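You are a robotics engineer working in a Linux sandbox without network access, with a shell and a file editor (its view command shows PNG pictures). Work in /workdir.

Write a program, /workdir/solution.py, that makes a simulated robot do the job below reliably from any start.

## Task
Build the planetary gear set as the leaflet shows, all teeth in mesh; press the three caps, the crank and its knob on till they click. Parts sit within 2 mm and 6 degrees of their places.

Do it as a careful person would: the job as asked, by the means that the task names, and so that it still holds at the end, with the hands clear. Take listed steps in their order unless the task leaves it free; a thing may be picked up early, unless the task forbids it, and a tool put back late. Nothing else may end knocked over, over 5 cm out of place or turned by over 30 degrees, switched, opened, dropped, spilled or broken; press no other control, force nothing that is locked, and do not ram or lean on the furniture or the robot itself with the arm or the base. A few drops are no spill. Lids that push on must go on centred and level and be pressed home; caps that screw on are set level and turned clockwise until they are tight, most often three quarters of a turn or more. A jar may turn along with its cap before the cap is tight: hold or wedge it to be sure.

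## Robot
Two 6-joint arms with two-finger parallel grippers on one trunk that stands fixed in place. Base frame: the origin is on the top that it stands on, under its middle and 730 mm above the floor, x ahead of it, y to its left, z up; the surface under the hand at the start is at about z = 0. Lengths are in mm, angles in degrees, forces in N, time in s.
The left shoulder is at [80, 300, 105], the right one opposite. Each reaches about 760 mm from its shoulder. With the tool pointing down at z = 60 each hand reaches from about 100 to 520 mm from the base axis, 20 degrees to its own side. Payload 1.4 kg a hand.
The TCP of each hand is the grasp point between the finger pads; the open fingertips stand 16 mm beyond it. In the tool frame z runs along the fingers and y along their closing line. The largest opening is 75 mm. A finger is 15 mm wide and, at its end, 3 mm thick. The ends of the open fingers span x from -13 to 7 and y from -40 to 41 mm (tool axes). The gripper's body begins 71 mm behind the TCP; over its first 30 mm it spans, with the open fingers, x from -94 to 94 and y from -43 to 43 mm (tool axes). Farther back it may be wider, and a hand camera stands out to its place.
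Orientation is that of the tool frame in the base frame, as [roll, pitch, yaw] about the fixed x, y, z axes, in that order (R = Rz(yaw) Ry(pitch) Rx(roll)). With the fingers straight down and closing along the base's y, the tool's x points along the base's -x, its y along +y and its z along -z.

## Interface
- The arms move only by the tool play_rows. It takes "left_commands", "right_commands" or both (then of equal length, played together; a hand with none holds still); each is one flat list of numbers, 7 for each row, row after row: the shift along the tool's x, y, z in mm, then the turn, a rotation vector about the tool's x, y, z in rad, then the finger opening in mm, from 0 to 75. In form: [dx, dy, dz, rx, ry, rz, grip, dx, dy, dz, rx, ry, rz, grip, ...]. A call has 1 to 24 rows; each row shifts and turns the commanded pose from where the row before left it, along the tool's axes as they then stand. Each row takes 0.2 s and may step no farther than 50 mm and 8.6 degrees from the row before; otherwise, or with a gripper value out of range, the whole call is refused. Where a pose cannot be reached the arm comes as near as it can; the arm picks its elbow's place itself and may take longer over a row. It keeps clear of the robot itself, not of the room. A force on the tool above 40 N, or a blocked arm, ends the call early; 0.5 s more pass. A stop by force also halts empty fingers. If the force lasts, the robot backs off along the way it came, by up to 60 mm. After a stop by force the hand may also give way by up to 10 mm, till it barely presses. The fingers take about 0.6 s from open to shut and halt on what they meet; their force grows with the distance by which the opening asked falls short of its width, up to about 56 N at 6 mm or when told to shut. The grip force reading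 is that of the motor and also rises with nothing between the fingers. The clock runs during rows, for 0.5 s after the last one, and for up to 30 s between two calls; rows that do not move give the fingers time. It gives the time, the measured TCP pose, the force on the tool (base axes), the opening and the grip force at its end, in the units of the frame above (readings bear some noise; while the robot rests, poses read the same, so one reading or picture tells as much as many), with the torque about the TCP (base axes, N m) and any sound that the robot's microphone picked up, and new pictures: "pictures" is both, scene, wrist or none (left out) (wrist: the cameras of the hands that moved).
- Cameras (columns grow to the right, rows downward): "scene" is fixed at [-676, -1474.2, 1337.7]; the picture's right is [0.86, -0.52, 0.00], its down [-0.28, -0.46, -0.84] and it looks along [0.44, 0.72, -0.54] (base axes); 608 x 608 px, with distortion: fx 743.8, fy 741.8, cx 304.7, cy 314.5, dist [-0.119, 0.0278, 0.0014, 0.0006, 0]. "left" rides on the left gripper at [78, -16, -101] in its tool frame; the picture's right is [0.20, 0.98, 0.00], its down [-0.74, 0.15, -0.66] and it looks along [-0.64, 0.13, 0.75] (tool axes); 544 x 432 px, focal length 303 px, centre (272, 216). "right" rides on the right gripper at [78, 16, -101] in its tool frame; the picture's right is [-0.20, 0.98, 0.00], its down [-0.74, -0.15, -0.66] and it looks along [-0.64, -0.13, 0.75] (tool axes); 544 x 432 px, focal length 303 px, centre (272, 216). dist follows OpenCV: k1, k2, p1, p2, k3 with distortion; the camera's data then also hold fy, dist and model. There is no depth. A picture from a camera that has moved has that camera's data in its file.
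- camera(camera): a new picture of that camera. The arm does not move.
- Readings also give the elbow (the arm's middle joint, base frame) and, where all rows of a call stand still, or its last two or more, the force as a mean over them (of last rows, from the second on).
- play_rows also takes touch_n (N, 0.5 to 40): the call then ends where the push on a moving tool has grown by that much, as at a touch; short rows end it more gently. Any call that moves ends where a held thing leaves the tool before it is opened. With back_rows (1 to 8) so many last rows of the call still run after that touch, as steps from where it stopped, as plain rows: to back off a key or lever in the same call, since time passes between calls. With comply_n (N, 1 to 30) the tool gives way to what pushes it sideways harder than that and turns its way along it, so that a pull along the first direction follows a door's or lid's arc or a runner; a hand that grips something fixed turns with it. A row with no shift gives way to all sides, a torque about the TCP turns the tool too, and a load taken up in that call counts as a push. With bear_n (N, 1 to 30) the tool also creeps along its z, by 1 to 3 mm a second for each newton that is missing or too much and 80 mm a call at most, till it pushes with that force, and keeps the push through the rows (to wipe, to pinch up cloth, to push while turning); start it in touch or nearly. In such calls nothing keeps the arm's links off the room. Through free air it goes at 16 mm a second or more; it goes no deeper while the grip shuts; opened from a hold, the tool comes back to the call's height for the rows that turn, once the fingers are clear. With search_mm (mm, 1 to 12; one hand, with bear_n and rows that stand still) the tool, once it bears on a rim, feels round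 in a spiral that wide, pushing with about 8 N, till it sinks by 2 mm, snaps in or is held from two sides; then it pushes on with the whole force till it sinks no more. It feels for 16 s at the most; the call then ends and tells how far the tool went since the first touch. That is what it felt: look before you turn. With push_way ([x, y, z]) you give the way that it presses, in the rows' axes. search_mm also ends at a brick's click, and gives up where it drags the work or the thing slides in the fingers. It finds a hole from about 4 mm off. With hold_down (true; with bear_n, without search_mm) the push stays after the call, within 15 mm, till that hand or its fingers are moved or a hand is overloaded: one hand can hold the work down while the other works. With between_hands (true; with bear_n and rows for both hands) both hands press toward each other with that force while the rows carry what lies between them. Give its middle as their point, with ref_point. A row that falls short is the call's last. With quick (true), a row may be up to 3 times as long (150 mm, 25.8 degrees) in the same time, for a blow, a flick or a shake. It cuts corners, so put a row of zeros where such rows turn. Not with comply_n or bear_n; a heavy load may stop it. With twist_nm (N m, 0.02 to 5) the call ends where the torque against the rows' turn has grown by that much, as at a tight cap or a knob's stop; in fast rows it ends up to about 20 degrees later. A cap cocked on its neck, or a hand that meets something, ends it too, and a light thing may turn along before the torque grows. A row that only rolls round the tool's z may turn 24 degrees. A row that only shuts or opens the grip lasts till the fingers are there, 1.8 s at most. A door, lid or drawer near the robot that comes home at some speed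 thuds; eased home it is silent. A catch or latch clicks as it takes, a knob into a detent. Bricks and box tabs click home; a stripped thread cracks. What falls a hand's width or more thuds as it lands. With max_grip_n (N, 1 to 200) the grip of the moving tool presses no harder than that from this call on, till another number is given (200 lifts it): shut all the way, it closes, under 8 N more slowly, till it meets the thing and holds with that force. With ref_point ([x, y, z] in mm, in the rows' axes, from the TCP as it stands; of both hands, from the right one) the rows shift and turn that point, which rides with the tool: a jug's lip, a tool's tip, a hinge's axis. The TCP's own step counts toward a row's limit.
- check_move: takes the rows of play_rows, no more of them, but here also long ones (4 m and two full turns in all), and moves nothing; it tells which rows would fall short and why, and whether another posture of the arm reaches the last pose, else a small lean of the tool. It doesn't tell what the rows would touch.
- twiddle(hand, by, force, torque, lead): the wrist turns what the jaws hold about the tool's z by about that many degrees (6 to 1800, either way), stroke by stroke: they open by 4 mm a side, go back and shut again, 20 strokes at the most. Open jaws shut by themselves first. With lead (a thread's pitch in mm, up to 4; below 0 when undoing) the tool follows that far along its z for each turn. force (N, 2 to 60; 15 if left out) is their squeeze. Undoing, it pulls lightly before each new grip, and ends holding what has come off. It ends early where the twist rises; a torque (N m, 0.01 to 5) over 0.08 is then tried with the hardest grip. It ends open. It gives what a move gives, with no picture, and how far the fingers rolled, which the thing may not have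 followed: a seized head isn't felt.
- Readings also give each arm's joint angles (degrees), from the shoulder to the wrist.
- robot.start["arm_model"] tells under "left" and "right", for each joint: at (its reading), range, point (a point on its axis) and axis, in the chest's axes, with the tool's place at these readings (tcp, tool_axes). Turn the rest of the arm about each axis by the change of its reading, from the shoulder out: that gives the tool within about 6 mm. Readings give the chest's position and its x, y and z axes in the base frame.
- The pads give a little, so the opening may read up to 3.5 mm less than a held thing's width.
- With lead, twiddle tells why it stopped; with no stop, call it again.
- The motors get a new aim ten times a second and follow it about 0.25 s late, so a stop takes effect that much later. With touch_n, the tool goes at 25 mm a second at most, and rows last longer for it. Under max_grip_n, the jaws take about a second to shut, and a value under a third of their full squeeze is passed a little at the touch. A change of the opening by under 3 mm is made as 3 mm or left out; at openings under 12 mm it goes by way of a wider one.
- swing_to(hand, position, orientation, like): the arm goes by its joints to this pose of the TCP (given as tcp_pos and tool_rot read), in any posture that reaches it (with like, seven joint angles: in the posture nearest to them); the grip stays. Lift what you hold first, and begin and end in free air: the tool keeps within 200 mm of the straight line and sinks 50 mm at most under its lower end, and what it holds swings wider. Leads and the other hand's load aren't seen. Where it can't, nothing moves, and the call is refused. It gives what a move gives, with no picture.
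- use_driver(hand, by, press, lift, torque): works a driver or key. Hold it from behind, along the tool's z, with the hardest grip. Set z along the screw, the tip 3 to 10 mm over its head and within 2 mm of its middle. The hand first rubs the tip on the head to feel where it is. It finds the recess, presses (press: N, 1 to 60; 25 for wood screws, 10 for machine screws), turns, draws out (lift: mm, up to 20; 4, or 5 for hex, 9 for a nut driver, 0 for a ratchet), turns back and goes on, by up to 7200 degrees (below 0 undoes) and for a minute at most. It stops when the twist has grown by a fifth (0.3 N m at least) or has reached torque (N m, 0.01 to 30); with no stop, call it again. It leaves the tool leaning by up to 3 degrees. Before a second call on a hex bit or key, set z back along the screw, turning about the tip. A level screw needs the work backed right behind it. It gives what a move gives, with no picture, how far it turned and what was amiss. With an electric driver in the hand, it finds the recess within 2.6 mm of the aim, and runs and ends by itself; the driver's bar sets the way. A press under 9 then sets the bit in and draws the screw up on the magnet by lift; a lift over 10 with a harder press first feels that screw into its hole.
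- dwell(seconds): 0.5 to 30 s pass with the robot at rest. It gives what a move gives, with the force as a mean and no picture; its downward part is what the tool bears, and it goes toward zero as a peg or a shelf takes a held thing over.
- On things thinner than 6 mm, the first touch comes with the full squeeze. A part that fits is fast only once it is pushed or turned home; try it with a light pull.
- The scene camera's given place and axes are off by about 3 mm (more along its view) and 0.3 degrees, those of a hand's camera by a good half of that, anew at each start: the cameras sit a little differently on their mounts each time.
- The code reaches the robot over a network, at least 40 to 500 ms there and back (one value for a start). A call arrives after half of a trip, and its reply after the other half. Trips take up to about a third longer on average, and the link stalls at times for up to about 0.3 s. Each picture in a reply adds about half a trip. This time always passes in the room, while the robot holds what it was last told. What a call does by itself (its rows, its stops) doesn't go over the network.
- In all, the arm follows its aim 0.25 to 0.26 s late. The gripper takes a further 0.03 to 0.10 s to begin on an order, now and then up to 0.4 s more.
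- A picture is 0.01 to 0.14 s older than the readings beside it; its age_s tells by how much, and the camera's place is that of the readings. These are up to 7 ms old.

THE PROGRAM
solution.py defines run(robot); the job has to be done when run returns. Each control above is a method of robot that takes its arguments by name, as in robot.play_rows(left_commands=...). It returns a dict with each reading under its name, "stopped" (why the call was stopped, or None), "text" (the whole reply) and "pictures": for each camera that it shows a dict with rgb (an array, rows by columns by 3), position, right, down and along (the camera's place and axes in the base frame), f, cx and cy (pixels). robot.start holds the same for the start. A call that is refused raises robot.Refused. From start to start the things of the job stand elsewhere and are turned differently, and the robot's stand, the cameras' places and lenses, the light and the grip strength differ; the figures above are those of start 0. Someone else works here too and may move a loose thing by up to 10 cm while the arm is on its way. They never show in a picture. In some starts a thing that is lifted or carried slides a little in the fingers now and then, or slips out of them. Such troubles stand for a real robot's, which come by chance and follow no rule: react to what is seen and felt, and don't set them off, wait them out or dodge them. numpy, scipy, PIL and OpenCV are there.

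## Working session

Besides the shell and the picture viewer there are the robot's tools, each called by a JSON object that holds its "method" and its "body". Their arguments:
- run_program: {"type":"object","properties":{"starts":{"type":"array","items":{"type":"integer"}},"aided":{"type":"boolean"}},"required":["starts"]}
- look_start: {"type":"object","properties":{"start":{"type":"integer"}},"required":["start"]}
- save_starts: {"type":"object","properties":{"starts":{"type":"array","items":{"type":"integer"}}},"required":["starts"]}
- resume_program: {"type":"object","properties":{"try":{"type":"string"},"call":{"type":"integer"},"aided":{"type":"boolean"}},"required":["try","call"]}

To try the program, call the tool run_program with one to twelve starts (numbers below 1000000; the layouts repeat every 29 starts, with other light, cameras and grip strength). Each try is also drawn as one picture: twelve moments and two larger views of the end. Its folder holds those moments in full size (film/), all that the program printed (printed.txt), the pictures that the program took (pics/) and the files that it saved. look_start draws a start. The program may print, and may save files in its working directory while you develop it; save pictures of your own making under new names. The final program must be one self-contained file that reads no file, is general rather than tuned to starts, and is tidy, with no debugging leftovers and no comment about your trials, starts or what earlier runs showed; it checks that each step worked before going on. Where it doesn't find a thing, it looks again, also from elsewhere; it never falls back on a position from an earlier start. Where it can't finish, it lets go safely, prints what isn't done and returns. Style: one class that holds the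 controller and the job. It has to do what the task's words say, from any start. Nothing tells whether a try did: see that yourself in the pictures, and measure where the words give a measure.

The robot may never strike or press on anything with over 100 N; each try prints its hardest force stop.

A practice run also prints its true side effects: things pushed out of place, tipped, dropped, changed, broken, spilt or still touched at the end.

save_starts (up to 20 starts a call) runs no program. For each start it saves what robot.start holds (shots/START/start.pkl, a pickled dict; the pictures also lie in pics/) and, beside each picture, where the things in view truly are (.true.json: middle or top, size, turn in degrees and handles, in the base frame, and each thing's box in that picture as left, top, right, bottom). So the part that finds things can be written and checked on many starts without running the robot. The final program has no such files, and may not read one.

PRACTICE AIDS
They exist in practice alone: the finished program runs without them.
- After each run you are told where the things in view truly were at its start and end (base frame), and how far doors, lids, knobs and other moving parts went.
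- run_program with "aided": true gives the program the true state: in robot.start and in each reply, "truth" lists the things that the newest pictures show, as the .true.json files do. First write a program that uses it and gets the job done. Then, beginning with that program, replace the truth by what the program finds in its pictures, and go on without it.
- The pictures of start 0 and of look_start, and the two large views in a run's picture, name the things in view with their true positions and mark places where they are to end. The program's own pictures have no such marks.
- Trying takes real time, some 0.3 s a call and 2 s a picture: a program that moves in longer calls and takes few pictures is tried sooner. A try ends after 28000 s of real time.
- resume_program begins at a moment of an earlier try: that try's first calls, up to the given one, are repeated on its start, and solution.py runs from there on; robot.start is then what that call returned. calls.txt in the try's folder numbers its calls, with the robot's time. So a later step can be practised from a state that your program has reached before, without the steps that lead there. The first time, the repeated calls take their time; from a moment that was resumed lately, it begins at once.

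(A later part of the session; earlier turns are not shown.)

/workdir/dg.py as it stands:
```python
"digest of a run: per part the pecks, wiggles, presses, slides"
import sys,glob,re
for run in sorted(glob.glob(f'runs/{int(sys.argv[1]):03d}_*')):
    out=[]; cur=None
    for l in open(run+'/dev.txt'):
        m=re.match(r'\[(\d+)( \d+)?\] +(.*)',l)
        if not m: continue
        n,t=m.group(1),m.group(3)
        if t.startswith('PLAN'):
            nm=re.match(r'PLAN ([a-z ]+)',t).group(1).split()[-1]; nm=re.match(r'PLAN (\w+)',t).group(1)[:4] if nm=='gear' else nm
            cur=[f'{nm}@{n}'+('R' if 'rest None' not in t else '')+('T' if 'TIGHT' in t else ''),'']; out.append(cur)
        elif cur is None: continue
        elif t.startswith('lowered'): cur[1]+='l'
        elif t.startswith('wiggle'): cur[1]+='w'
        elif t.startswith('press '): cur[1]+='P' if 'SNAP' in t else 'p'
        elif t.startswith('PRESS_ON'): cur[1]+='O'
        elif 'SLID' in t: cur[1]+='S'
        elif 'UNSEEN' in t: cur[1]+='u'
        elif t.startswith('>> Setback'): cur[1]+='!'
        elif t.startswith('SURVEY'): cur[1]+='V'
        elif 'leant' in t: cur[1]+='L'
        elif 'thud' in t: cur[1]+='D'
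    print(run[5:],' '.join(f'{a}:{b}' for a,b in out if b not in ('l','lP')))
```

{"method": "run_program", "body": {"starts": [116,117,118,119,120,121,122,123]}}

```text
start 116: the program ran to its end; ended at 814 s after 585 calls; force stops 0; side effects: none; picture: runs/047_start116/film.png
truly, at the start (base frame, mm): gear base middle [166.0, 110.0, 18.0], turned -43.0 degrees; ring gear middle [448.0, 400.0, 6.0], turned 81.0 degrees; planet gear middle [404.0, 248.0, 6.0], turned -71.0 degrees; planet gear middle [329.0, -91.0, 6.0], turned -19.0 degrees; planet gear middle [464.0, 277.0, 6.0], turned -161.0 degrees; sun gear middle [507.0, -82.0, 21.0], turned 120.0 degrees; planet carrier middle [257.0, 332.0, 4.0], turned -72.0 degrees; pin cap middle [231.0, 245.0, 6.0], turned -162.0 degrees; pin cap middle [430.0, 191.0, 6.0], turned -122.0 degrees; pin cap middle [351.0, 293.0, 6.0], turned -155.0 degrees; crank arm middle [399.0, -36.0, 9.0], turned 104.0 degrees; crank knob middle [382.0, 175.0, 7.0], turned -12.0 degrees; brass sleeve middle [400.0, -275.0, 18.0], turned -82.0 degrees; vise head middle [390.0, -205.0, 23.0], turned -98.0 degrees; knurled nut middle [320.0, -300.0, 7.0], turned 90.0 degrees; vise pedestal middle [420.0, -420.0, 16.0], turned -90.0 degrees
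truly, at the end (base frame, mm): gear base middle [166.0, 110.0, 18.0], turned -43.0 degrees; ring gear middle [166.0, 110.0, 15.0], turned 179.0 degrees; planet gear middle [186.0, 132.0, 15.0], turned -84.0 degrees; planet gear middle [136.0, 117.0, 15.0], turned 65.0 degrees; planet gear middle [175.0, 82.0, 15.0], turned 36.0 degrees; sun gear middle [166.0, 110.0, 30.0], turned -14.0 degrees; planet carrier middle [171.0, 115.0, 25.0], turned -43.0 degrees; pin cap middle [137.0, 117.0, 36.0], turned -165.0 degrees; pin cap middle [175.0, 82.0, 36.0], turned -74.0 degrees; pin cap middle [186.0, 132.0, 36.0], turned -118.0 degrees; crank arm middle [170.0, 128.0, 52.0], turned 77.0 degrees; crank knob middle [175.0, 147.0, 63.0], turned 77.0 degrees; jaw shaft middle [305.0, -430.0, 24.0], turned 90.0 degrees; knurled nut middle [320.0, -300.0, 7.0], turned 90.0 degrees; vise pedestal middle [420.0, -420.0, 16.0], turned -90.0 degrees; bobbin rest middle [322.0, -618.0, 23.0], turned -93.0 degrees
Setback: the set was out of view.
The gear set is built.

start 117: the program ran to its end; ended at 1045 s after 706 calls; force stops 0; side effects: none; picture: runs/047_start117/film.png
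truly, at the start (base frame, mm): gear base middle [360.0, 40.0, 18.0], turned -90.0 degrees; ring gear middle [332.0, 255.0, 6.0], turned -102.0 degrees; planet gear middle [328.0, -229.0, 6.0], turned 12.0 degrees; planet gear middle [340.0, 139.0, 6.0], turned 7.0 degrees; planet gear middle [188.0, 4.0, 6.0], turned -13.0 degrees; sun gear middle [307.0, -119.0, 21.0], turned -71.0 degrees; planet carrier middle [131.0, 134.0, 4.0], turned 128.0 degrees; pin cap middle [257.0, 89.0, 6.0], turned 140.0 degrees; pin cap middle [231.0, 198.0, 6.0], turned -76.0 degrees; pin cap middle [263.0, -266.0, 6.0], turned -4.0 degrees; crank arm middle [245.0, -165.0, 9.0], turned -93.0 degrees; crank knob middle [245.0, 46.0, 7.0], turned -134.0 degrees; square stem middle [435.0, -330.0, 60.0], turned -90.0 degrees; vise head middle [340.0, -305.0, 23.0], turned -98.0 degrees; brass sleeve middle [350.0, -375.0, 18.0], turned -82.0 degrees; rotary crank middle [267.0, -319.0, 12.0], turned -80.0 degrees
truly, at the end (base frame, mm): gear base middle [363.0, 40.0, 18.0], turned -91.0 degrees; ring gear middle [363.0, 40.0, 15.0], turned -59.0 degrees; planet gear middle [348.0, 66.0, 15.0], turned 47.0 degrees; planet gear middle [393.0, 40.0, 15.0], turned -41.0 degrees; planet gear middle [347.0, 14.0, 15.0], turned 167.0 degrees; sun gear middle [362.0, 40.0, 30.0], turned -92.0 degrees; planet carrier middle [359.0, 47.0, 25.0], turned 28.0 degrees; pin cap middle [347.0, 14.0, 36.0], turned 107.0 degrees; pin cap middle [348.0, 66.0, 36.0], turned -110.0 degrees; pin cap middle [393.0, 40.0, 36.0], turned -106.0 degrees; crank arm middle [362.0, 22.0, 52.0], turned -92.0 degrees; crank knob middle [361.0, 2.0, 63.0], turned -124.0 degrees; knurled nut middle [270.0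, -400.0, 7.0], turned 90.0 degrees; jaw shaft middle [255.0, -530.0, 24.0], turned 90.0 degrees; brass sleeve middle [350.0, -375.0, 18.0], turned -82.0 degrees; rotary crank middle [267.0, -319.0, 12.0], turned -80.0 degrees
Setback: the ring gear slipped out of the fingers.
The gear set is built.

start 118: the program ran to its end; ended at 867 s after 623 calls; force stops 0; side effects: none; picture: runs/047_start118/film.png
truly, at the start (base frame, mm): gear base middle [347.0, 20.0, 18.0], turned -78.0 degrees; ring gear middle [286.0, 312.0, 6.0], turned 173.0 degrees; planet gear middle [242.0, -140.0, 6.0], turned 16.0 degrees; planet gear middle [198.0, -224.0, 6.0], turned 141.0 degrees; planet gear middle [466.0, -20.0, 6.0], turned 94.0 degrees; sun gear middle [217.0, -26.0, 21.0], turned -22.0 degrees; planet carrier middle [128.0, 89.0, 4.0], turned -49.0 degrees; pin cap middle [392.0, 188.0, 6.0], turned -83.0 degrees; pin cap middle [374.0, -168.0, 6.0], turned -97.0 degrees; pin cap middle [447.0, -265.0, 6.0], turned 141.0 degrees; crank arm middle [217.0, 76.0, 9.0], turned 88.0 degrees; crank knob middle [373.0, -257.0, 7.0], turned -93.0 degrees; square stem middle [435.0, -330.0, 60.0], turned -90.0 degrees; vise head middle [340.0, -305.0, 23.0], turned -98.0 degrees; brass sleeve middle [350.0, -375.0, 18.0], turned -82.0 degrees; rotary crank middle [267.0, -319.0, 12.0], turned -80.0 degrees
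truly, at the end (base frame, mm): gear base middle [348.0, 19.0, 18.0], turned -75.0 degrees; ring gear middle [348.0, 19.0, 15.0], turned -63.0 degrees; planet gear middle [327.0, 40.0, 15.0], turned 93.0 degrees; planet gear middle [377.0, 27.0, 15.0], turned 34.0 degrees; planet gear middle [340.0, -10.0, 15.0], turned -118.0 degrees; sun gear middle [348.0, 18.0, 30.0], turned -136.0 degrees; planet carrier middle [355.0, 21.0, 25.0], turned -74.0 degrees; pin cap middle [327.0, 40.0, 36.0], turned -112.0 degrees; pin cap middle [377.0, 26.0, 36.0], turned -140.0 degrees; pin cap middle [340.0, -10.0, 36.0], turned -85.0 degrees; crank arm middle [361.0, 31.0, 52.0], turned 44.0 degrees; crank knob middle [375.0, 45.0, 63.0], turned -173.0 degrees; knurled nut middle [270.0, -400.0, 7.0], turned 90.0 degrees; jaw shaft middle [255.0, -530.0, 24.0], turned 90.0 degrees; brass sleeve middle [350.0, -375.0, 18.0], turned -82.0 degrees; rotary crank middle [267.0, -319.0, 12.0], turned -80.0 degrees
The gear set is built.

start 119: the program ran to its end; ended at 874 s after 645 calls; force stops 0; side effects: none; picture: runs/047_start119/film.png
truly, at the start (base frame, mm): gear base middle [401.0, 70.0, 18.0], turned -81.0 degrees; ring gear middle [433.0, 229.0, 6.0], turned -87.0 degrees; planet gear middle [398.0, -196.0, 6.0], turned 162.0 degrees; planet gear middle [335.0, -111.0, 6.0], turned -157.0 degrees; sun gear middle [185.0, -93.0, 21.0], turned 114.0 degrees; planet carrier middle [418.0, -69.0, 4.0], turned 126.0 degrees; pin cap middle [476.0, -154.0, 6.0], turned -86.0 degrees; pin cap middle [390.0, -142.0, 6.0], turned 164.0 degrees; crank knob middle [277.0, 123.0, 7.0], turned 152.0 degrees; vise head middle [390.0, -305.0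, 23.0], turned -98.0 degrees; square stem middle [485.0, -330.0, 60.0], turned -90.0 degrees; brass sleeve middle [400.0, -375.0, 18.0], turned -82.0 degrees; rotary crank middle [317.0, -319.0, 12.0], turned -80.0 degrees; knurled nut middle [320.0, -400.0, 7.0], turned 90.0 degrees; vise pedestal middle [420.0, -520.0, 16.0], turned -90.0 degrees; jaw shaft middle [305.0, -530.0, 24.0], turned 90.0 degrees
truly, at the end (base frame, mm): gear base middle [400.0, 71.0, 18.0], turned -81.0 degrees; ring gear middle [401.0, 71.0, 15.0], turned 161.0 degrees; planet gear middle [390.0, 43.0, 15.0], turned 58.0 degrees; planet gear middle [430.0, 76.0, 15.0], turned 115.0 degrees; planet gear middle [381.0, 94.0, 15.0], turned -64.0 degrees; sun gear middle [400.0, 72.0, 30.0], turned -20.0 degrees; planet carrier middle [398.0, 65.0, 25.0], turned 159.0 degrees; pin cap middle [430.0, 76.0, 36.0], turned 141.0 degrees; pin cap middle [390.0, 43.0, 36.0], turned -58.0 degrees; crank arm middle [383.0, 78.0, 52.0], turned 160.0 degrees; knurled nut middle [320.0, -400.0, 7.0], turned 90.0 degrees; jaw shaft middle [305.0, -530.0, 24.0], turned 90.0 degrees; rotary crank middle [317.0, -319.0, 12.0], turned -80.0 degrees; brass sleeve middle [400.0, -375.0, 18.0], turned -82.0 degrees; vise head middle [390.0, -305.0, 23.0], turned -98.0 degrees; vise pedestal middle [420.0, -520.0, 16.0], turned -90.0 degrees
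Setback: the planet gear cannot be fitted as it is held.
The gear set is built.

start 120: the program ran to its end; ended at 918 s after 701 calls; force stops 0; side effects: none; picture: runs/047_start120/film.png
truly, at the start (base frame, mm): gear base middle [398.0, 31.0, 18.0], turned -86.0 degrees; ring gear middle [426.0, 194.0, 6.0], turned -173.0 degrees; planet gear middle [187.0, 105.0, 6.0], turned 34.0 degrees; planet gear middle [110.0, -22.0, 6.0], turned 169.0 degrees; planet gear middle [548.0, -210.0, 6.0], turned 17.0 degrees; sun gear middle [281.0, -255.0, 21.0], turned -162.0 degrees; planet carrier middle [541.0, 325.0, 4.0], turned -23.0 degrees; pin cap middle [514.0, -69.0, 6.0], turned -117.0 degrees; pin cap middle [280.0, 37.0, 6.0], turned 134.0 degrees; pin cap middle [218.0, -22.0, 6.0], turned 146.0 degrees; crank arm middle [299.0, -135.0, 9.0], turned 124.0 degrees; vise head middle [390.0, -305.0, 23.0], turned -98.0 degrees; square stem middle [485.0, -330.0, 60.0], turned -90.0 degrees; brass sleeve middle [400.0, -375.0, 18.0], turned -82.0 degrees; rotary crank middle [317.0, -319.0, 12.0], turned -80.0 degrees; knurled nut middle [320.0, -400.0, 7.0], turned 90.0 degrees
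truly, at the end (base frame, mm): gear base middle [397.0, 31.0, 18.0], turned -86.0 degrees; ring gear middle [397.0, 31.0, 15.0], turned -105.0 degrees; planet gear middle [384.0, 4.0, 15.0], turned -159.0 degrees; planet gear middle [427.0, 33.0, 15.0], turned -39.0 degrees; planet gear middle [380.0, 56.0, 15.0], turned 83.0 degrees; sun gear middle [397.0, 31.0, 30.0], turned -27.0 degrees; planet carrier middle [404.0, 31.0, 25.0], turned -87.0 degrees; pin cap middle [427.0, 33.0, 36.0], turned 41.0 degrees; pin cap middle [384.0, 4.0, 36.0], turned -22.0 degrees; pin cap middle [380.0, 56.0, 36.0], turned 141.0 degrees; crank arm middle [381.0, 39.0, 52.0], turned 153.0 degrees; crank knob middle [363.0, 48.0, 63.0], turned 98.0 degrees; knurled nut middle [320.0, -400.0, 7.0], turned 90.0 degrees; jaw shaft middle [305.0, -530.0, 24.0], turned 90.0 degrees; rotary crank middle [317.0, -319.0, 12.0], turned -80.0 degrees; brass sleeve middle [400.0, -375.0, 18.0], turned -82.0 degrees
The gear set is built.

start 121: the program ran to its end; ended at 1053 s after 720 calls; force stops 0; side effects: none; picture: runs/047_start121/film.png
truly, at the start (base frame, mm): gear base middle [418.0, -31.0, 18.0], turned -88.0 degrees; ring gear middle [394.0, 264.0, 6.0], turned 102.0 degrees; planet gear middle [235.0, -182.0, 6.0], turned -57.0 degrees; planet gear middle [294.0, -58.0, 6.0], turned 73.0 degrees; planet gear middle [432.0, -145.0, 6.0], turned 83.0 degrees; sun gear middle [219.0, -28.0, 21.0], turned 64.0 degrees; planet carrier middle [266.0, 203.0, 4.0], turned -172.0 degrees; pin cap middle [252.0, 116.0, 6.0], turned -22.0 degrees; pin cap middle [290.0, 30.0, 6.0], turned 121.0 degrees; pin cap middle [494.0, 110.0, 6.0], turned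 -37.0 degrees; crank arm middle [152.0, -23.0, 9.0], turned 80.0 degrees; crank knob middle [324.0, -253.0, 7.0], turned 119.0 degrees; vise head middle [390.0, -355.0, 23.0], turned -98.0 degrees; rotary crank middle [317.0, -369.0, 12.0], turned -80.0 degrees; brass sleeve middle [400.0, -425.0, 18.0], turned -82.0 degrees; knurled nut middle [320.0, -450.0, 7.0], turned 90.0 degrees
truly, at the end (base frame, mm): gear base middle [418.0, -31.0, 18.0], turned -89.0 degrees; ring gear middle [417.0, -32.0, 15.0], turned 72.0 degrees; planet gear middle [448.0, -30.0, 15.0], turned 137.0 degrees; planet gear middle [403.0, -58.0, 15.0], turned 77.0 degrees; planet gear middle [402.0, -6.0, 15.0], turned 140.0 degrees; sun gear middle [418.0, -31.0, 30.0], turned 151.0 degrees; planet carrier middle [414.0, -25.0, 25.0], turned 30.0 degrees; pin cap middle [403.0, -57.0, 36.0], turned -94.0 degrees; pin cap middle [448.0, -31.0, 36.0], turned 55.0 degrees; pin cap middle [402.0, -5.0, 36.0], turned 140.0 degrees; crank arm middle [402.0, -22.0, 52.0], turned 151.0 degrees; crank knob middle [385.0, -13.0, 63.0], turned 103.0 degrees; knurled nut middle [320.0, -450.0, 7.0], turned 90.0 degrees; rotary crank middle [317.0, -369.0, 12.0], turned -80.0 degrees; brass sleeve middle [400.0, -425.0, 18.0], turned -82.0 degrees; vise head middle [390.0, -355.0, 23.0], turned -98.0 degrees
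Setback: something is in the way of the right hand.
Setback: the planet carrier is no longer there.
The gear set is built.

start 122: the program ran to its end; ended at 1000 s after 683 calls; force stops 0; side effects: none; picture: runs/047_start122/film.png
truly, at the start (base frame, mm): gear base middle [371.0, -63.0, 18.0], turned -113.0 degrees; ring gear middle [402.0, 214.0, 6.0], turned -128.0 degrees; planet gear middle [120.0, -80.0, 6.0], turned 90.0 degrees; planet gear middle [236.0, 4.0, 6.0], turned -141.0 degrees; planet gear middle [175.0, -166.0, 6.0], turned -62.0 degrees; sun gear middle [419.0, -212.0, 21.0], turned 151.0 degrees; planet carrier middle [153.0, 47.0, 4.0], turned 93.0 degrees; pin cap middle [352.0, -227.0, 6.0], turned -158.0 degrees; crank arm middle [387.0, -320.0, 9.0], turned -106.0 degrees; crank knob middle [251.0, -57.0, 7.0], turned 134.0 degrees; square stem middle [435.0, -380.0, 60.0], turned -90.0 degrees; vise head middle [340.0, -355.0, 23.0], turned -98.0 degrees; brass sleeve middle [350.0, -425.0, 18.0], turned -82.0 degrees; rotary crank middle [267.0, -369.0, 12.0], turned -80.0 degrees; knurled nut middle [270.0, -450.0, 7.0], turned 90.0 degrees; vise pedestal middle [370.0, -570.0, 16.0], turned -90.0 degrees
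truly, at the end (base frame, mm): gear base middle [369.0, -64.0, 18.0], turned -114.0 degrees; ring gear middle [369.0, -63.0, 15.0], turned -72.0 degrees; planet gear middle [345.0, -82.0, 15.0], turned 54.0 degrees; planet gear middle [397.0, -75.0, 15.0], turned 114.0 degrees; planet gear middle [366.0, -34.0, 15.0], turned -97.0 degrees; sun gear middle [369.0, -63.0, 30.0], turned -24.0 degrees; planet carrier middle [368.0, -57.0, 25.0], turned 5.0 degrees; pin cap middle [396.0, -76.0, 36.0], turned -59.0 degrees; pin cap middle [366.0, -34.0, 36.0], turned -166.0 degrees; pin cap middle [345.0, -81.0, 36.0], turned 158.0 degrees; crank arm middle [362.0, -80.0, 52.0], turned -114.0 degrees; crank knob middle [353.0, -98.0, 63.0], turned -51.0 degrees; knurled nut middle [270.0, -450.0, 7.0], turned 90.0 degrees; rotary crank middle [267.0, -369.0, 12.0], turned -80.0 degrees; brass sleeve middle [350.0, -425.0, 18.0], turned -82.0 degrees; vise head middle [340.0, -355.0, 23.0], turned -98.0 degrees
Setback: the ring gear slipped out of the fingers.
The gear set is built.

start 123: the program ran to its end; ended at 1068 s after 813 calls; force stops 0; side effects: none; picture: runs/047_start123/film.png
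truly, at the start (base frame, mm): gear base middle [421.0, 206.0, 18.0], turned 1.0 degrees; ring gear middle [140.0, 46.0, 6.0], turned 82.0 degrees; planet gear middle [381.0, -53.0, 6.0], turned -88.0 degrees; planet gear middle [315.0, -227.0, 6.0], turned -170.0 degrees; planet gear middle [501.0, -264.0, 6.0], turned 4.0 degrees; sun gear middle [281.0, -31.0, 21.0], turned 178.0 degrees; planet carrier middle [239.0, 266.0, 4.0], turned 114.0 degrees; pin cap middle [424.0, -76.0, 6.0], turned -95.0 degrees; pin cap middle [359.0, -253.0, 6.0], turned 12.0 degrees; pin cap middle [387.0, -6.0, 6.0], turned 163.0 degrees; crank arm middle [222.0, -269.0, 9.0], turned -153.0 degrees; crank knob middle [239.0, -136.0, 7.0], turned 89.0 degrees; square stem middle [435.0, -380.0, 60.0], turned -90.0 degrees; vise head middle [340.0, -355.0, 23.0], turned -98.0 degrees; brass sleeve middle [350.0, -425.0, 18.0], turned -82.0 degrees; vise pedestal middle [370.0, -570.0, 16.0], turned -90.0 degrees
truly, at the end (base frame, mm): gear base middle [423.0, 208.0, 18.0], turned 2.0 degrees; ring gear middle [422.0, 208.0, 15.0], turned 174.0 degrees; planet gear middle [421.0, 238.0, 15.0], turned 51.0 degrees; planet gear middle [397.0, 192.0, 15.0], turned 51.0 degrees; planet gear middle [449.0, 194.0, 15.0], turned 51.0 degrees; sun gear middle [423.0, 208.0, 30.0], turned -90.0 degrees; planet carrier middle [416.0, 204.0, 25.0], turned 122.0 degrees; pin cap middle [421.0, 238.0, 36.0], turned -70.0 degrees; pin cap middle [397.0, 192.0, 36.0], turned 70.0 degrees; pin cap middle [449.0, 194.0, 36.0], turned -178.0 degrees; crank arm middle [441.0, 208.0, 52.0], turned 0.0 degrees; crank knob middle [461.0, 208.0, 63.0], turned -105.0 degrees; knurled nut middle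 [270.0, -450.0, 7.0], turned 90.0 degrees; rotary crank middle [267.0, -369.0, 12.0], turned -80.0 degrees; brass sleeve middle [350.0, -425.0, 18.0], turned -82.0 degrees; vise head middle [340.0, -355.0, 23.0], turned -98.0 degrees
The gear set is built.
```

```bash
cd /workdir && python dg.py 47
```

```text
047_start116 carrier@268:!l crank@453:lpP knob@509:lpP
047_start117 ring@67:!V ring@139:lwlwlwlwl plan@270:lwl carrier@374:lwlwlwl crank@570:lpP knob@613:lppOP
047_start118 plan@90:u plan@149:ll crank@498:lpP
047_start119 ring@54:Sl plan@98:u plan@103:lwl plan@215:! crank@505:lpP knob@555:lpP
047_start120 ring@54:Sl plan@145:llwlwl sun@297:lwl carrier@356:lll knob@595:lppOP
047_start121 ring@54:lwl plan@164:!l carrier@300:u!V crank@527:lpP knob@577R: knob@611:lppOP
047_start122 ring@54:!V ring@129:Sl plan@181:ll
047_start123 ring@54:Sl plan@149R: plan@222R: cap@508R: crank@590R: crank@619:lllP knob@676R:
```

```bash
cd /workdir && python lint.py; ls; cat mk.sh; wc -l src/*.py
```

```text
unused def __init__
no self tool
no self joints_to_read
no self ways_out
no self outlook
no self margins
no self calibrate_mount
no self follow_part
2023 lines
__pycache__
c0.py
c1.py
c2.py
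c3.py
c_vis_old.py
cal.pkl
cal1.txt
clean.py
clean_old.py
col.py
cov.py
cov2.py
cp1.py
cp2.py
cp3.py
dbg.py
dev.py
dg.py
e1.py
e10.py
e2.py
e3.py
e4.py
e5.py
e6.py
e7.py
e8.py
e9.py
ed.py
ex.py
f1.py
f2.py
f3.py
f4.py
f5.py
fd1.py
gfit.py
grid.py
j1.py
k0.py
k1.py
k10.py
k11.py
k12.py
k13.py
k14.py
k2.py
k3.py
k4.py
k5.py
k6.py
k7.py
k8.py
k9.py
kn1.py
lag.py
lag2.py
lastlook.py
lay.py
lg.py
lib0.py
lib1.py
lint.py
mem.txt
mk.sh
mont.py
off.py
p1.py
p2.py
p3.py
p4.py
p5.py
p_a.py
p_b.py
p_c.py
p_d.py
p_e.py
p_f.py
pic.py
pics
pl1.py
pr1.py
q1.py
q2.py
q3.py
q4.py
q5.py
q6.py
q7.py
rect.py
rs.sh
runs
sh.py
shots
sm.sh
solution.py
src
src_023
src_029
src_033
src_036
src_037
src_038
src_041
st1.py
st2.py
st3.py
st4.py
start0
stop7.py
sv.py
sv1.txt
sv2.txt
t1.py
t2.py
tab.py
tr.py
trk0.py
v
w0.txt
w1.txt
w2.txt
wrap.py
x1.py
x2.py
x_drop.py
x_k.py
x_peck.py
x_press.py
x_res.py
z1.py
z2.py
z3.py
z4.py
z5.py
z6.py
z7.py
z8.py
z9.py
cd /workdir; cat src/a_geo.py src/b_parts.py src/c_vis.py src/d_arm.py src/e_job.py src/f_see.py src/g_do.py > clean.py
if [ "$1" = final ]; then cp clean.py solution.py; else cat clean.py wrap.py $1 > solution.py; fi; python -m py_compile solution.py
   150 src/a_geo.py
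   177 src/b_parts.py
   405 src/c_vis.py
    92 src/d_arm.py
   346 src/e_job.py
   353 src/f_see.py
   499 src/g_do.py
  2022 total
```

```bash
cd /workdir && ls runs 2>/dev/null | tail -5; ls -d */ | head -50; cat sm.sh; cat dg.py | head -50
```

```text
047_start119
047_start120
047_start121
047_start122
047_start123
__pycache__/
pics/
runs/
shots/
src/
src_023/
src_029/
src_033/
src_036/
src_037/
src_038/
src_041/
start0/
v/
# sm.sh RUN.START [from] [to] [all]
d=$(ls -d /workdir/runs/$(printf %03d ${1%.*})_start${1#*.}); awk -v a=${2:-0} -v b=${3:-99999} '{n=substr($1,2)+0} n>=a && n<=b' $d/dev.txt | { if [ -n "$4" ]; then grep -E "$4"; else grep -v -E "\]   (load|set|find|mat) |\]     [a-z]"; fi; } | sed 's/stopped in row.*/STOP/; s/planet //; s/ gear//; s/ t0.0)/)/g; s/,0.0 h/ h/; s/ rest None//; s/ cpu.*//' | cut -c1-${W:-170}
"digest of a run: per part the pecks, wiggles, presses, slides"
import sys,glob,re
for run in sorted(glob.glob(f'runs/{int(sys.argv[1]):03d}_*')):
    out=[]; cur=None
    for l in open(run+'/dev.txt'):
        m=re.match(r'\[(\d+)( \d+)?\] +(.*)',l)
        if not m: continue
        n,t=m.group(1),m.group(3)
        if t.startswith('PLAN'):
            nm=re.match(r'PLAN ([a-z ]+)',t).group(1).split()[-1]; nm=re.match(r'PLAN (\w+)',t).group(1)[:4] if nm=='gear' else nm
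            cur=[f'{nm}@{n}'+('R' if 'rest None' not in t else '')+('T' if 'TIGHT' in t else ''),'']; out.append(cur)
        elif cur is None: continue
        elif t.startswith('lowered'): cur[1]+='l'
        elif t.startswith('wiggle'): cur[1]+='w'
        elif t.startswith('press '): cur[1]+='P' if 'SNAP' in t else 'p'
        elif t.startswith('PRESS_ON'): cur[1]+='O'
        elif 'SLID' in t: cur[1]+='S'
        elif 'UNSEEN' in t: cur[1]+='u'
        elif t.startswith('>> Setback'): cur[1]+='!'
        elif t.startswith('SURVEY'): cur[1]+='V'
        elif 'leant' in t: cur[1]+='L'
        elif 'thud' in t: cur[1]+='D'
    print(run[5:],' '.join(f'{a}:{b}' for a,b in out if b not in ('l','lP')))
```

```bash
cd /workdir && cat src/a_geo.py src/b_parts.py
```

```text
"""Builds the planetary gear set of the leaflet with a two-armed robot.

The hand cameras find the parts, calibrate the arms and guide every pick and fit: the outline of a
solid model is matched to the edges in the picture. Poses are 4 x 4 matrices; mm, degrees and N.
"""
import math
from contextlib import suppress
from itertools import accumulate
from types import SimpleNamespace as Record

import cv2
import numpy as np
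from scipy import ndimage
from scipy.spatial.transform import Rotation

# ---------------------------------------------------------------- poses


def turn(vector):
    """The rotation matrix of a rotation vector in degrees."""
    return cv2.Rodrigues(np.radians(np.asarray(vector, float)))[0]


def turn_vector(matrix):
    return Rotation.from_matrix(matrix[:3, :3]).as_rotvec(degrees=True)


def pose(position=(0, 0, 0), rotation=None):
    matrix = np.eye(4)
    matrix[:3, 3] = position
    if rotation is not None:
        matrix[:3, :3] = rotation
    return matrix


def shift(x=0.0, y=0.0, z=0.0):
    return pose((x, y, z))


def spin(axis, degrees):
    """A turn about the x (0), y (1) or z (2) axis."""
    i, j = (axis + 1) % 3, (axis + 2) % 3
    cos, sin = math.cos(math.radians(degrees)), math.sin(math.radians(degrees))
    matrix = np.eye(4)
    matrix[i, i], matrix[i, j], matrix[j, i], matrix[j, j] = cos, -sin, sin, cos
    return matrix


def inverse(matrix):
    return pose(-matrix[:3, :3].T @ matrix[:3, 3], matrix[:3, :3].T)


def apply(matrix, points):
    return np.asarray(points) @ matrix[:3, :3].T + matrix[:3, 3]


def nudged(matrix, step):
    """The pose shifted by step[:3] and turned about its own origin by step[3:]."""
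    return pose(matrix[:3, 3] + step[:3], turn(step[3:6]) @ matrix[:3, :3])


def offset(matrix, reference):
    """The step that nudges the reference pose into this one."""
    return np.r_[matrix[:3, 3] - reference[:3, 3], turn_vector(matrix[:3, :3] @ reference[:3, :3].T)]


def heading(matrix):
    return math.degrees(math.atan2(matrix[1, 0], matrix[0, 0]))


def tilt(matrix):
    return math.degrees(math.acos(np.clip(matrix[2, 2], -1, 1)))


def wrap(angle, period=360.0):
    return (angle + period / 2) % period - period / 2


def ramp(value, low, high):
    return np.clip((value - low) / (high - low), 0, 1)


def unit(vectors):
    return vectors / (np.linalg.norm(vectors, axis=-1, keepdims=True) + 1e-9)


def among(thing, things):
    return any(thing is other for other in things)


def blurred(information, noise):
    """What is left of an information matrix when noise of this covariance is added."""
    return np.linalg.solve(np.eye(len(noise)) + information @ noise, information)


# ---------------------------------------------------------------- solids


def circle(radius, count=24, x=0.0, y=0.0, start=0.0):
    angles = np.radians(start + np.arange(count) * 360 / count)
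    return np.c_[x + radius * np.cos(angles), y + radius * np.sin(angles)]


def box(x0, x1, y0, y1):
    return np.array([[x0, y0], [x1, y0], [x1, y1], [x0, y1]], float)


def repeated(outline, count):
    """An outline repeated all the way round the origin."""
    return np.vstack([np.asarray(outline) @ spin(2, k * 360 / count)[:2, :2].T for k in range(count)])


def mirrored(half):
    """An outline from its half below the x axis."""
    half = np.asarray(half, float)
    return np.vstack([half, half[::-1] * [1, -1]])


def loft(*levels):
    """A body through (outline, z) levels, from the bottom up; outlines run anticlockwise."""
    return np.array([np.c_[outline, np.full(len(outline), z)] for outline, z in levels])


def lathe(*levels, x=0.0, y=0.0):
    return loft(*[(circle(radius, 24, x, y), z) for radius, z in levels])


def solid(*bodies, spacing=1.5):
    """Faces and edge samples of a solid. A body is a loft, or a list of a loft and its holes."""
    quads, facing, lids, edges = [], [], [], []
    for body in bodies:
        walls = [body] if isinstance(body, np.ndarray) else [body[0]] + [hole[:, ::-1] for hole in body[1:]]
        lids += [[wall[end] for wall in walls] for end in (0, -1)]
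        for wall in walls:
            beside = np.roll(wall, -1, axis=1)
            normals = unit(np.cross(beside[1:] - wall[:-1], wall[1:] - beside[:-1]))
            quads.append(np.stack([wall[:-1], beside[:-1], beside[1:], wall[1:]], 2).reshape(-1, 4, 3))
            facing.append(normals.reshape(-1, 3))
            up = np.broadcast_to([0, 0, 1.0], normals[:1].shape)
            stack = np.concatenate([-up, normals, up])
            edges.append(np.stack([wall, beside, stack[:-1], stack[1:]], 2).reshape(-1, 4, 3))
            edges.append(np.stack([wall[:-1], wall[1:], normals, np.roll(normals, 1, axis=1)], 2).reshape(-1, 4, 3))
    edges = np.concatenate(edges)
    counts = np.maximum(1, np.round(np.linalg.norm(edges[:, 1] - edges[:, 0], axis=1) / spacing)).astype(int)
    share = np.concatenate([(np.arange(count) + 0.5) / count for count in counts])
    start, end, left, right = np.repeat(edges, counts, axis=0).transpose(1, 0, 2)
    return Record(quads=np.concatenate(quads), facing=np.concatenate(facing), lids=lids,
                  points=start + share[:, None] * (end - start), along=unit(end - start), left=left, right=right)


# ---------------------------------------------------------------- the parts
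# A part's origin is the middle of its foot, on its main axis; gears have a tooth along x.

PINS = circle(30, 3)
PLATE, GEAR_HEIGHT, CRANK_REACH, GRID_PITCH = 8.0, 10.5, 38.0, 10.0
DOWN = np.diag([-1.0, 1, -1, 1])


def tool_at(x, y, z, yaw, pitch):
    """A tool pose: the fingers point down, or ahead by the pitch; ahead is away from the hand's camera."""
    return shift(x, y, z) @ spin(2, yaw) @ spin(1, -pitch) @ DOWN


def toothed(flank, count):
    """A gear's wall; its teeth have this flank and are thinned toward both faces."""
    levels = ((0.65, 0), (1, 1), (1, GEAR_HEIGHT - 1), (0.65, GEAR_HEIGHT))
    return loft(*[(repeated(mirrored(np.array(flank) * [1, width]), count), z) for width, z in levels])


def prism(outline, height):
    return loft((outline, 0), (outline, height))


def square(half):
    return box(-half, half, -half, half)


def discs(places, radius, top):
    """Upright posts that fill a part: x, y, the radius of the hollow's middle, half the width, the top."""
    return [(x, y, 0, radius, top) for x, y in places]


def grips(copies, centres, yaws, pitches, depth):
    """The tool poses that hold a part, as an array of symmetric copies by variants."""
    variants = [tool_at(*centre, yaw, pitch) @ shift((15 - depth) / 3, 0, -depth)
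                for centre in centres for yaw in yaws for pitch in pitches]
    return np.array([spin(2, 360 * k / copies) @ np.array(variants) for k in range(copies)])


def thumbs(opening, *spots):
    """An opening, and the tool poses that set the lowest corner of the fingertips on one of these spots."""
    return opening, np.array([[tool_at(*spot, yaw, pitch) @ shift(-4.5 * np.sign(pitch), 0, -15)
                               for yaw in range(0, 360, 15) for pitch in (-25, -15, -8, 8, 15, 25, 35)]
                              for spot in spots])


def kind_of_part(name, colour, bodies, period, posts, twins=(), detail=(), rests=(0,), falls=(), holds=(), **handling):
    """What is known of a kind of part.

    period is the turn after which its outline repeats (0: round). twins are poses that have the same
    outline and differ only in the detail. rests are the angles at which it may lean as it is laid out,
    falls those after a fall. holds are pairs of a width and the grips that take it; only the first
    will do for fitting the part. Of the handling, entry and release are the heights over its seat at
    which it starts to fit and at which it is let go; a part that clicks is pressed home; thumbs tells
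    how to press on it with empty fingers.
    """
    shape = solid(*bodies, spacing=1.5 if period else 0.8)
    middle = (shape.points.min(axis=0) + shape.points.max(axis=0)) / 2 * ([0, 0, 1] if period < 360 else 1)
    if holds:
        widths = np.concatenate([np.full(tools.shape[1], width) for width, tools in holds])
        handling.update(width=widths[0], widths=widths, fitting=np.arange(len(widths)) < holds[0][1].shape[1],
                        grips=np.concatenate([tools for _, tools in holds], axis=1))
    return Record(name=name, colour=colour, shape=shape, middle=middle, period=period, posts=np.array(posts, float),
                  twins=[np.eye(4), *twins], detail=solid(*detail, spacing=0.7) if detail else None, rests=rests,
                  falls=falls, **handling)


def make_kinds():
    leans, steep = range(-30, 51, 5), [*range(-150, -39, 5), *range(40, 151, 5)]
    teeth = toothed([(12.5, -2.15), (15, -1.7), (17, -0.75)], 12)
    pins = [lathe((3.5, PLATE), (3.5, 33.5), (2.1, 36), x=x, y=y) for x, y in PINS]
    lugs = [loft(*[(box(inner, 61, -4, 4) @ spin(2, angle)[:2, :2].T, z) for inner, z in ((56.6, PLATE), (58.6, 13))])
            for angle in range(0, 360, 60)]
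    key = loft((square(4), 33.5), (square(4), 39), (square(2.8), 41))
    spoke = mirrored([(11.3, -8), (33, -8), (36.5, -6.3), (38, -2.8)])
    spider = repeated(np.vstack([spoke, circle(13.9, 24)[3:6]]), 3)
    bores = [lathe((8.1, 0), (8.1, 7.6))] + [lathe((3.8, 0), (3.8, 7.6), x=x, y=y) for x, y in PINS]
    lever = mirrored([(0, -7), (42, -7), (45, -5.6), (46.2, -2.8)])
    return (
        kind_of_part("base", "grey", [prism(circle(70, 6), PLATE), *pins, *lugs], 60,
                     discs([(0, 0)], 68, PLATE) + discs(PINS, 3.5, 36) + discs([(0, 0)], 3.5, 28)
                     + discs(circle(58.8, 6), 4.5, 13), twins=[spin(2, 60)], detail=pins),
        kind_of_part("ring gear", "blue",
                     [[prism(circle(56, 72), GEAR_HEIGHT), toothed([(47.6, -2.1), (43.4, -0.95)], 36)]], 10,
                     [(0, 0, 49.7, 6.3, GEAR_HEIGHT)], falls=(15,),
                     holds=[(12.8, spin(2, 5) @ grips(36, [(49.6, 0, 7)], (90, -90), leans, 11))],
                     entry=5, release=0.3, clicks=False, thumbs=thumbs(0, (51.5, 0, GEAR_HEIGHT))),
        kind_of_part("planet gear", "yellow",
                     [[teeth, lathe((3.75, 0), (3.75, GEAR_HEIGHT))],
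                      [lathe((7, 10), (7, 12)), lathe((3.75, 10), (3.75, 12))]], 30,
                     discs([(0, 0)], 17, GEAR_HEIGHT) + discs([(0, 0)], 7, 12),
                     holds=[(33.2, grips(12, [(0, 0, 7.5)], (15,), leans, 12))],
                     entry=28, release=7.5, clicks=False, thumbs=thumbs(17, (0, 0, GEAR_HEIGHT))),
        kind_of_part("sun gear", "red", [teeth, lathe((7.3, 10), (7.3, 32.8), (6.6, 33.5)), key], 30,
                     discs([(0, 0)], 17, GEAR_HEIGHT) + discs([(0, 0)], 7.3, 33.5) + discs([(0, 0)], 5.6, 41),
                     twins=[spin(2, 30), spin(2, 60)], detail=[key], falls=(113,),
                     holds=[(14.6, grips(12, [(0, 0, 25)], (0, 15), leans, 7)),
                            (33.2, grips(12, [(0, 0, 5)], (15,), steep, 11))],
                     entry=20, release=0.5, clicks=False, thumbs=thumbs(0, (0, 0, 41))),
        kind_of_part("planet carrier", "white", [[prism(spider, 7.6), *bores]], 120,
                     discs([(0, 0)], 13.9, 7.6) + discs(np.vstack([PINS, PINS * 0.65]), 8, 7.6),
                     holds=[(16, grips(3, [(24, 0, 5.2), (29, 0, 5.2)], (0, 180), leans, 12))],
                     entry=21, release=0.5, clicks=False, thumbs=thumbs(20, (0, 0, 7.6))),
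        kind_of_part("pin cap", "black", [lathe((6.5, 0), (7, 0.5), (7, 10.2), (5.3, 11.9))], 0,
                     discs([(0, 0)], 7, 12), twins=[shift(z=11.9) @ spin(1, 180)],
                     holds=[(14, grips(24, [(0, 0, 7.5)], (0,), leans, 10.5)),
                            (14, grips(24, [(0, 0, 5.5)], (0,), steep, 12))],
                     entry=6.3, release=0, clicks=True, thumbs=thumbs(0, (0, 0, 11.9))),
        kind_of_part("crank", "orange",
                     [lathe((10, 0), (10, 10.8), (9.4, 11.4)), prism(lever, 9),
                      lathe((2.9, 9), (2.9, 16.3), (1.9, 18), x=CRANK_REACH)], 360,
                     discs([(0, 0)], 10, 11.4) + discs([(x, 0) for x in (12, 21, 30, 39)], 7, 9)
                     + discs([(CRANK_REACH, 0)], 3, 18),
                     holds=[(20, grips(1, [(0, 0, 7)], (-10, 0, 10, 170, 180, 190), leans, 11)),
                            (5.8, grips(1, [(CRANK_REACH, 0, 15)], range(0, 360, 30), range(-20, 31, 10), 12))],
                     entry=7, release=0, clicks=True, thumbs=thumbs(0, (0, 0, 11.4))),
        kind_of_part("crank knob", "green", [lathe((6.1, 0), (7.5, 1.4), (7.5, 18.6), (6.1, 20))], 0,
                     discs([(0, 0)], 7.5, 20), twins=[shift(z=20) @ spin(1, 180)], rests=(90, 0),
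                     holds=[(15, grips(24, [(0, 0, 14)], (0,), range(-145, 146, 5), 11))],
                     entry=9, release=0, clicks=True, thumbs=thumbs(0, (0, 0, 20))))


BASE, RING, PLANET, SUN, CARRIER, CAP, CRANK, KNOB = make_kinds()
# How far each part turns with the crank, and the leaflet's order.
GEARING = {CRANK.name: 1, SUN.name: 1, PLANET.name: -1, RING.name: -1 / 3}
STEPS = [RING, PLANET, PLANET, PLANET, SUN, CARRIER, CAP, CAP, CAP, CRANK, KNOB]


def posts_of(kind, place):
    """The posts that fill a part at this pose; one that is not upright gets a row along its axis."""
    if tilt(place) < 10:
        posts = kind.posts.copy()
        posts[:, :2] = apply(place, posts[:, :3] * [1, 1, 0])[:, :2]
        return posts + [0, 0, 0, 0, place[2, 3]]
    radius = np.hypot(*(kind.shape.points - kind.middle)[:, :2].T).max()
    axis = apply(place, kind.middle + np.outer([-0.5, 0, 0.5], [0, 0, kind.middle[2]]))
    return np.array(discs(axis[:, :2], radius, apply(place, kind.shape.points)[:, 2].max()))


def nearest_copy(kind, place, reference, twins=False):
    """Of the poses that look the same as this one, the one that is turned least from the reference."""
    period = kind.period * (1 if twins or not kind.period else len(kind.twins))
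    options = []
    for twin in kind.twins if twins and not kind.period else [np.eye(4)]:
        between = inverse(place @ twin) @ reference
        angle = math.degrees(math.atan2(between[1, 0] - between[0, 1], between[0, 0] + between[1, 1]))
        options.append(place @ twin @ spin(2, angle - wrap(angle, period) if period else angle))
    return max(options, key=lambda option: np.trace(option[:3, :3].T @ reference[:3, :3]))


def leaning(kind, lean):
    """The pose of a part that touches the table and leans by this angle; its middle is over the origin."""
    level = spin(1, lean) @ spin(2, 15)
    x, y, _ = apply(level, kind.middle)
    return shift(-x, -y, -apply(level, kind.shape.points)[:, 2].min()) @ level


def at_rest(kind, place):
    """The nearest pose in which a part lies flat on the table."""
    axis = place[:3, 2]
    if abs(axis[2]) > 0.7:
        level = spin(2, heading(place)) @ spin(0, 180 * (axis[2] < 0))
    else:
        level = spin(2, math.degrees(math.atan2(axis[1], axis[0]))) @ leaning(kind, max([90, *kind.falls]))
    x, y, _ = apply(place, kind.middle) - apply(level, kind.middle)
    return shift(x, y, -apply(level, kind.shape.points)[:, 2].min()) @ level


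def copies(kind, place):
    """All poses in which a part does the same as in this one."""
    return np.array([place @ spin(2, 360 * k / len(kind.grips)) for k in range(len(kind.grips))])


def middle_of(part):
    return apply(part.pose, part.kind.middle)
```

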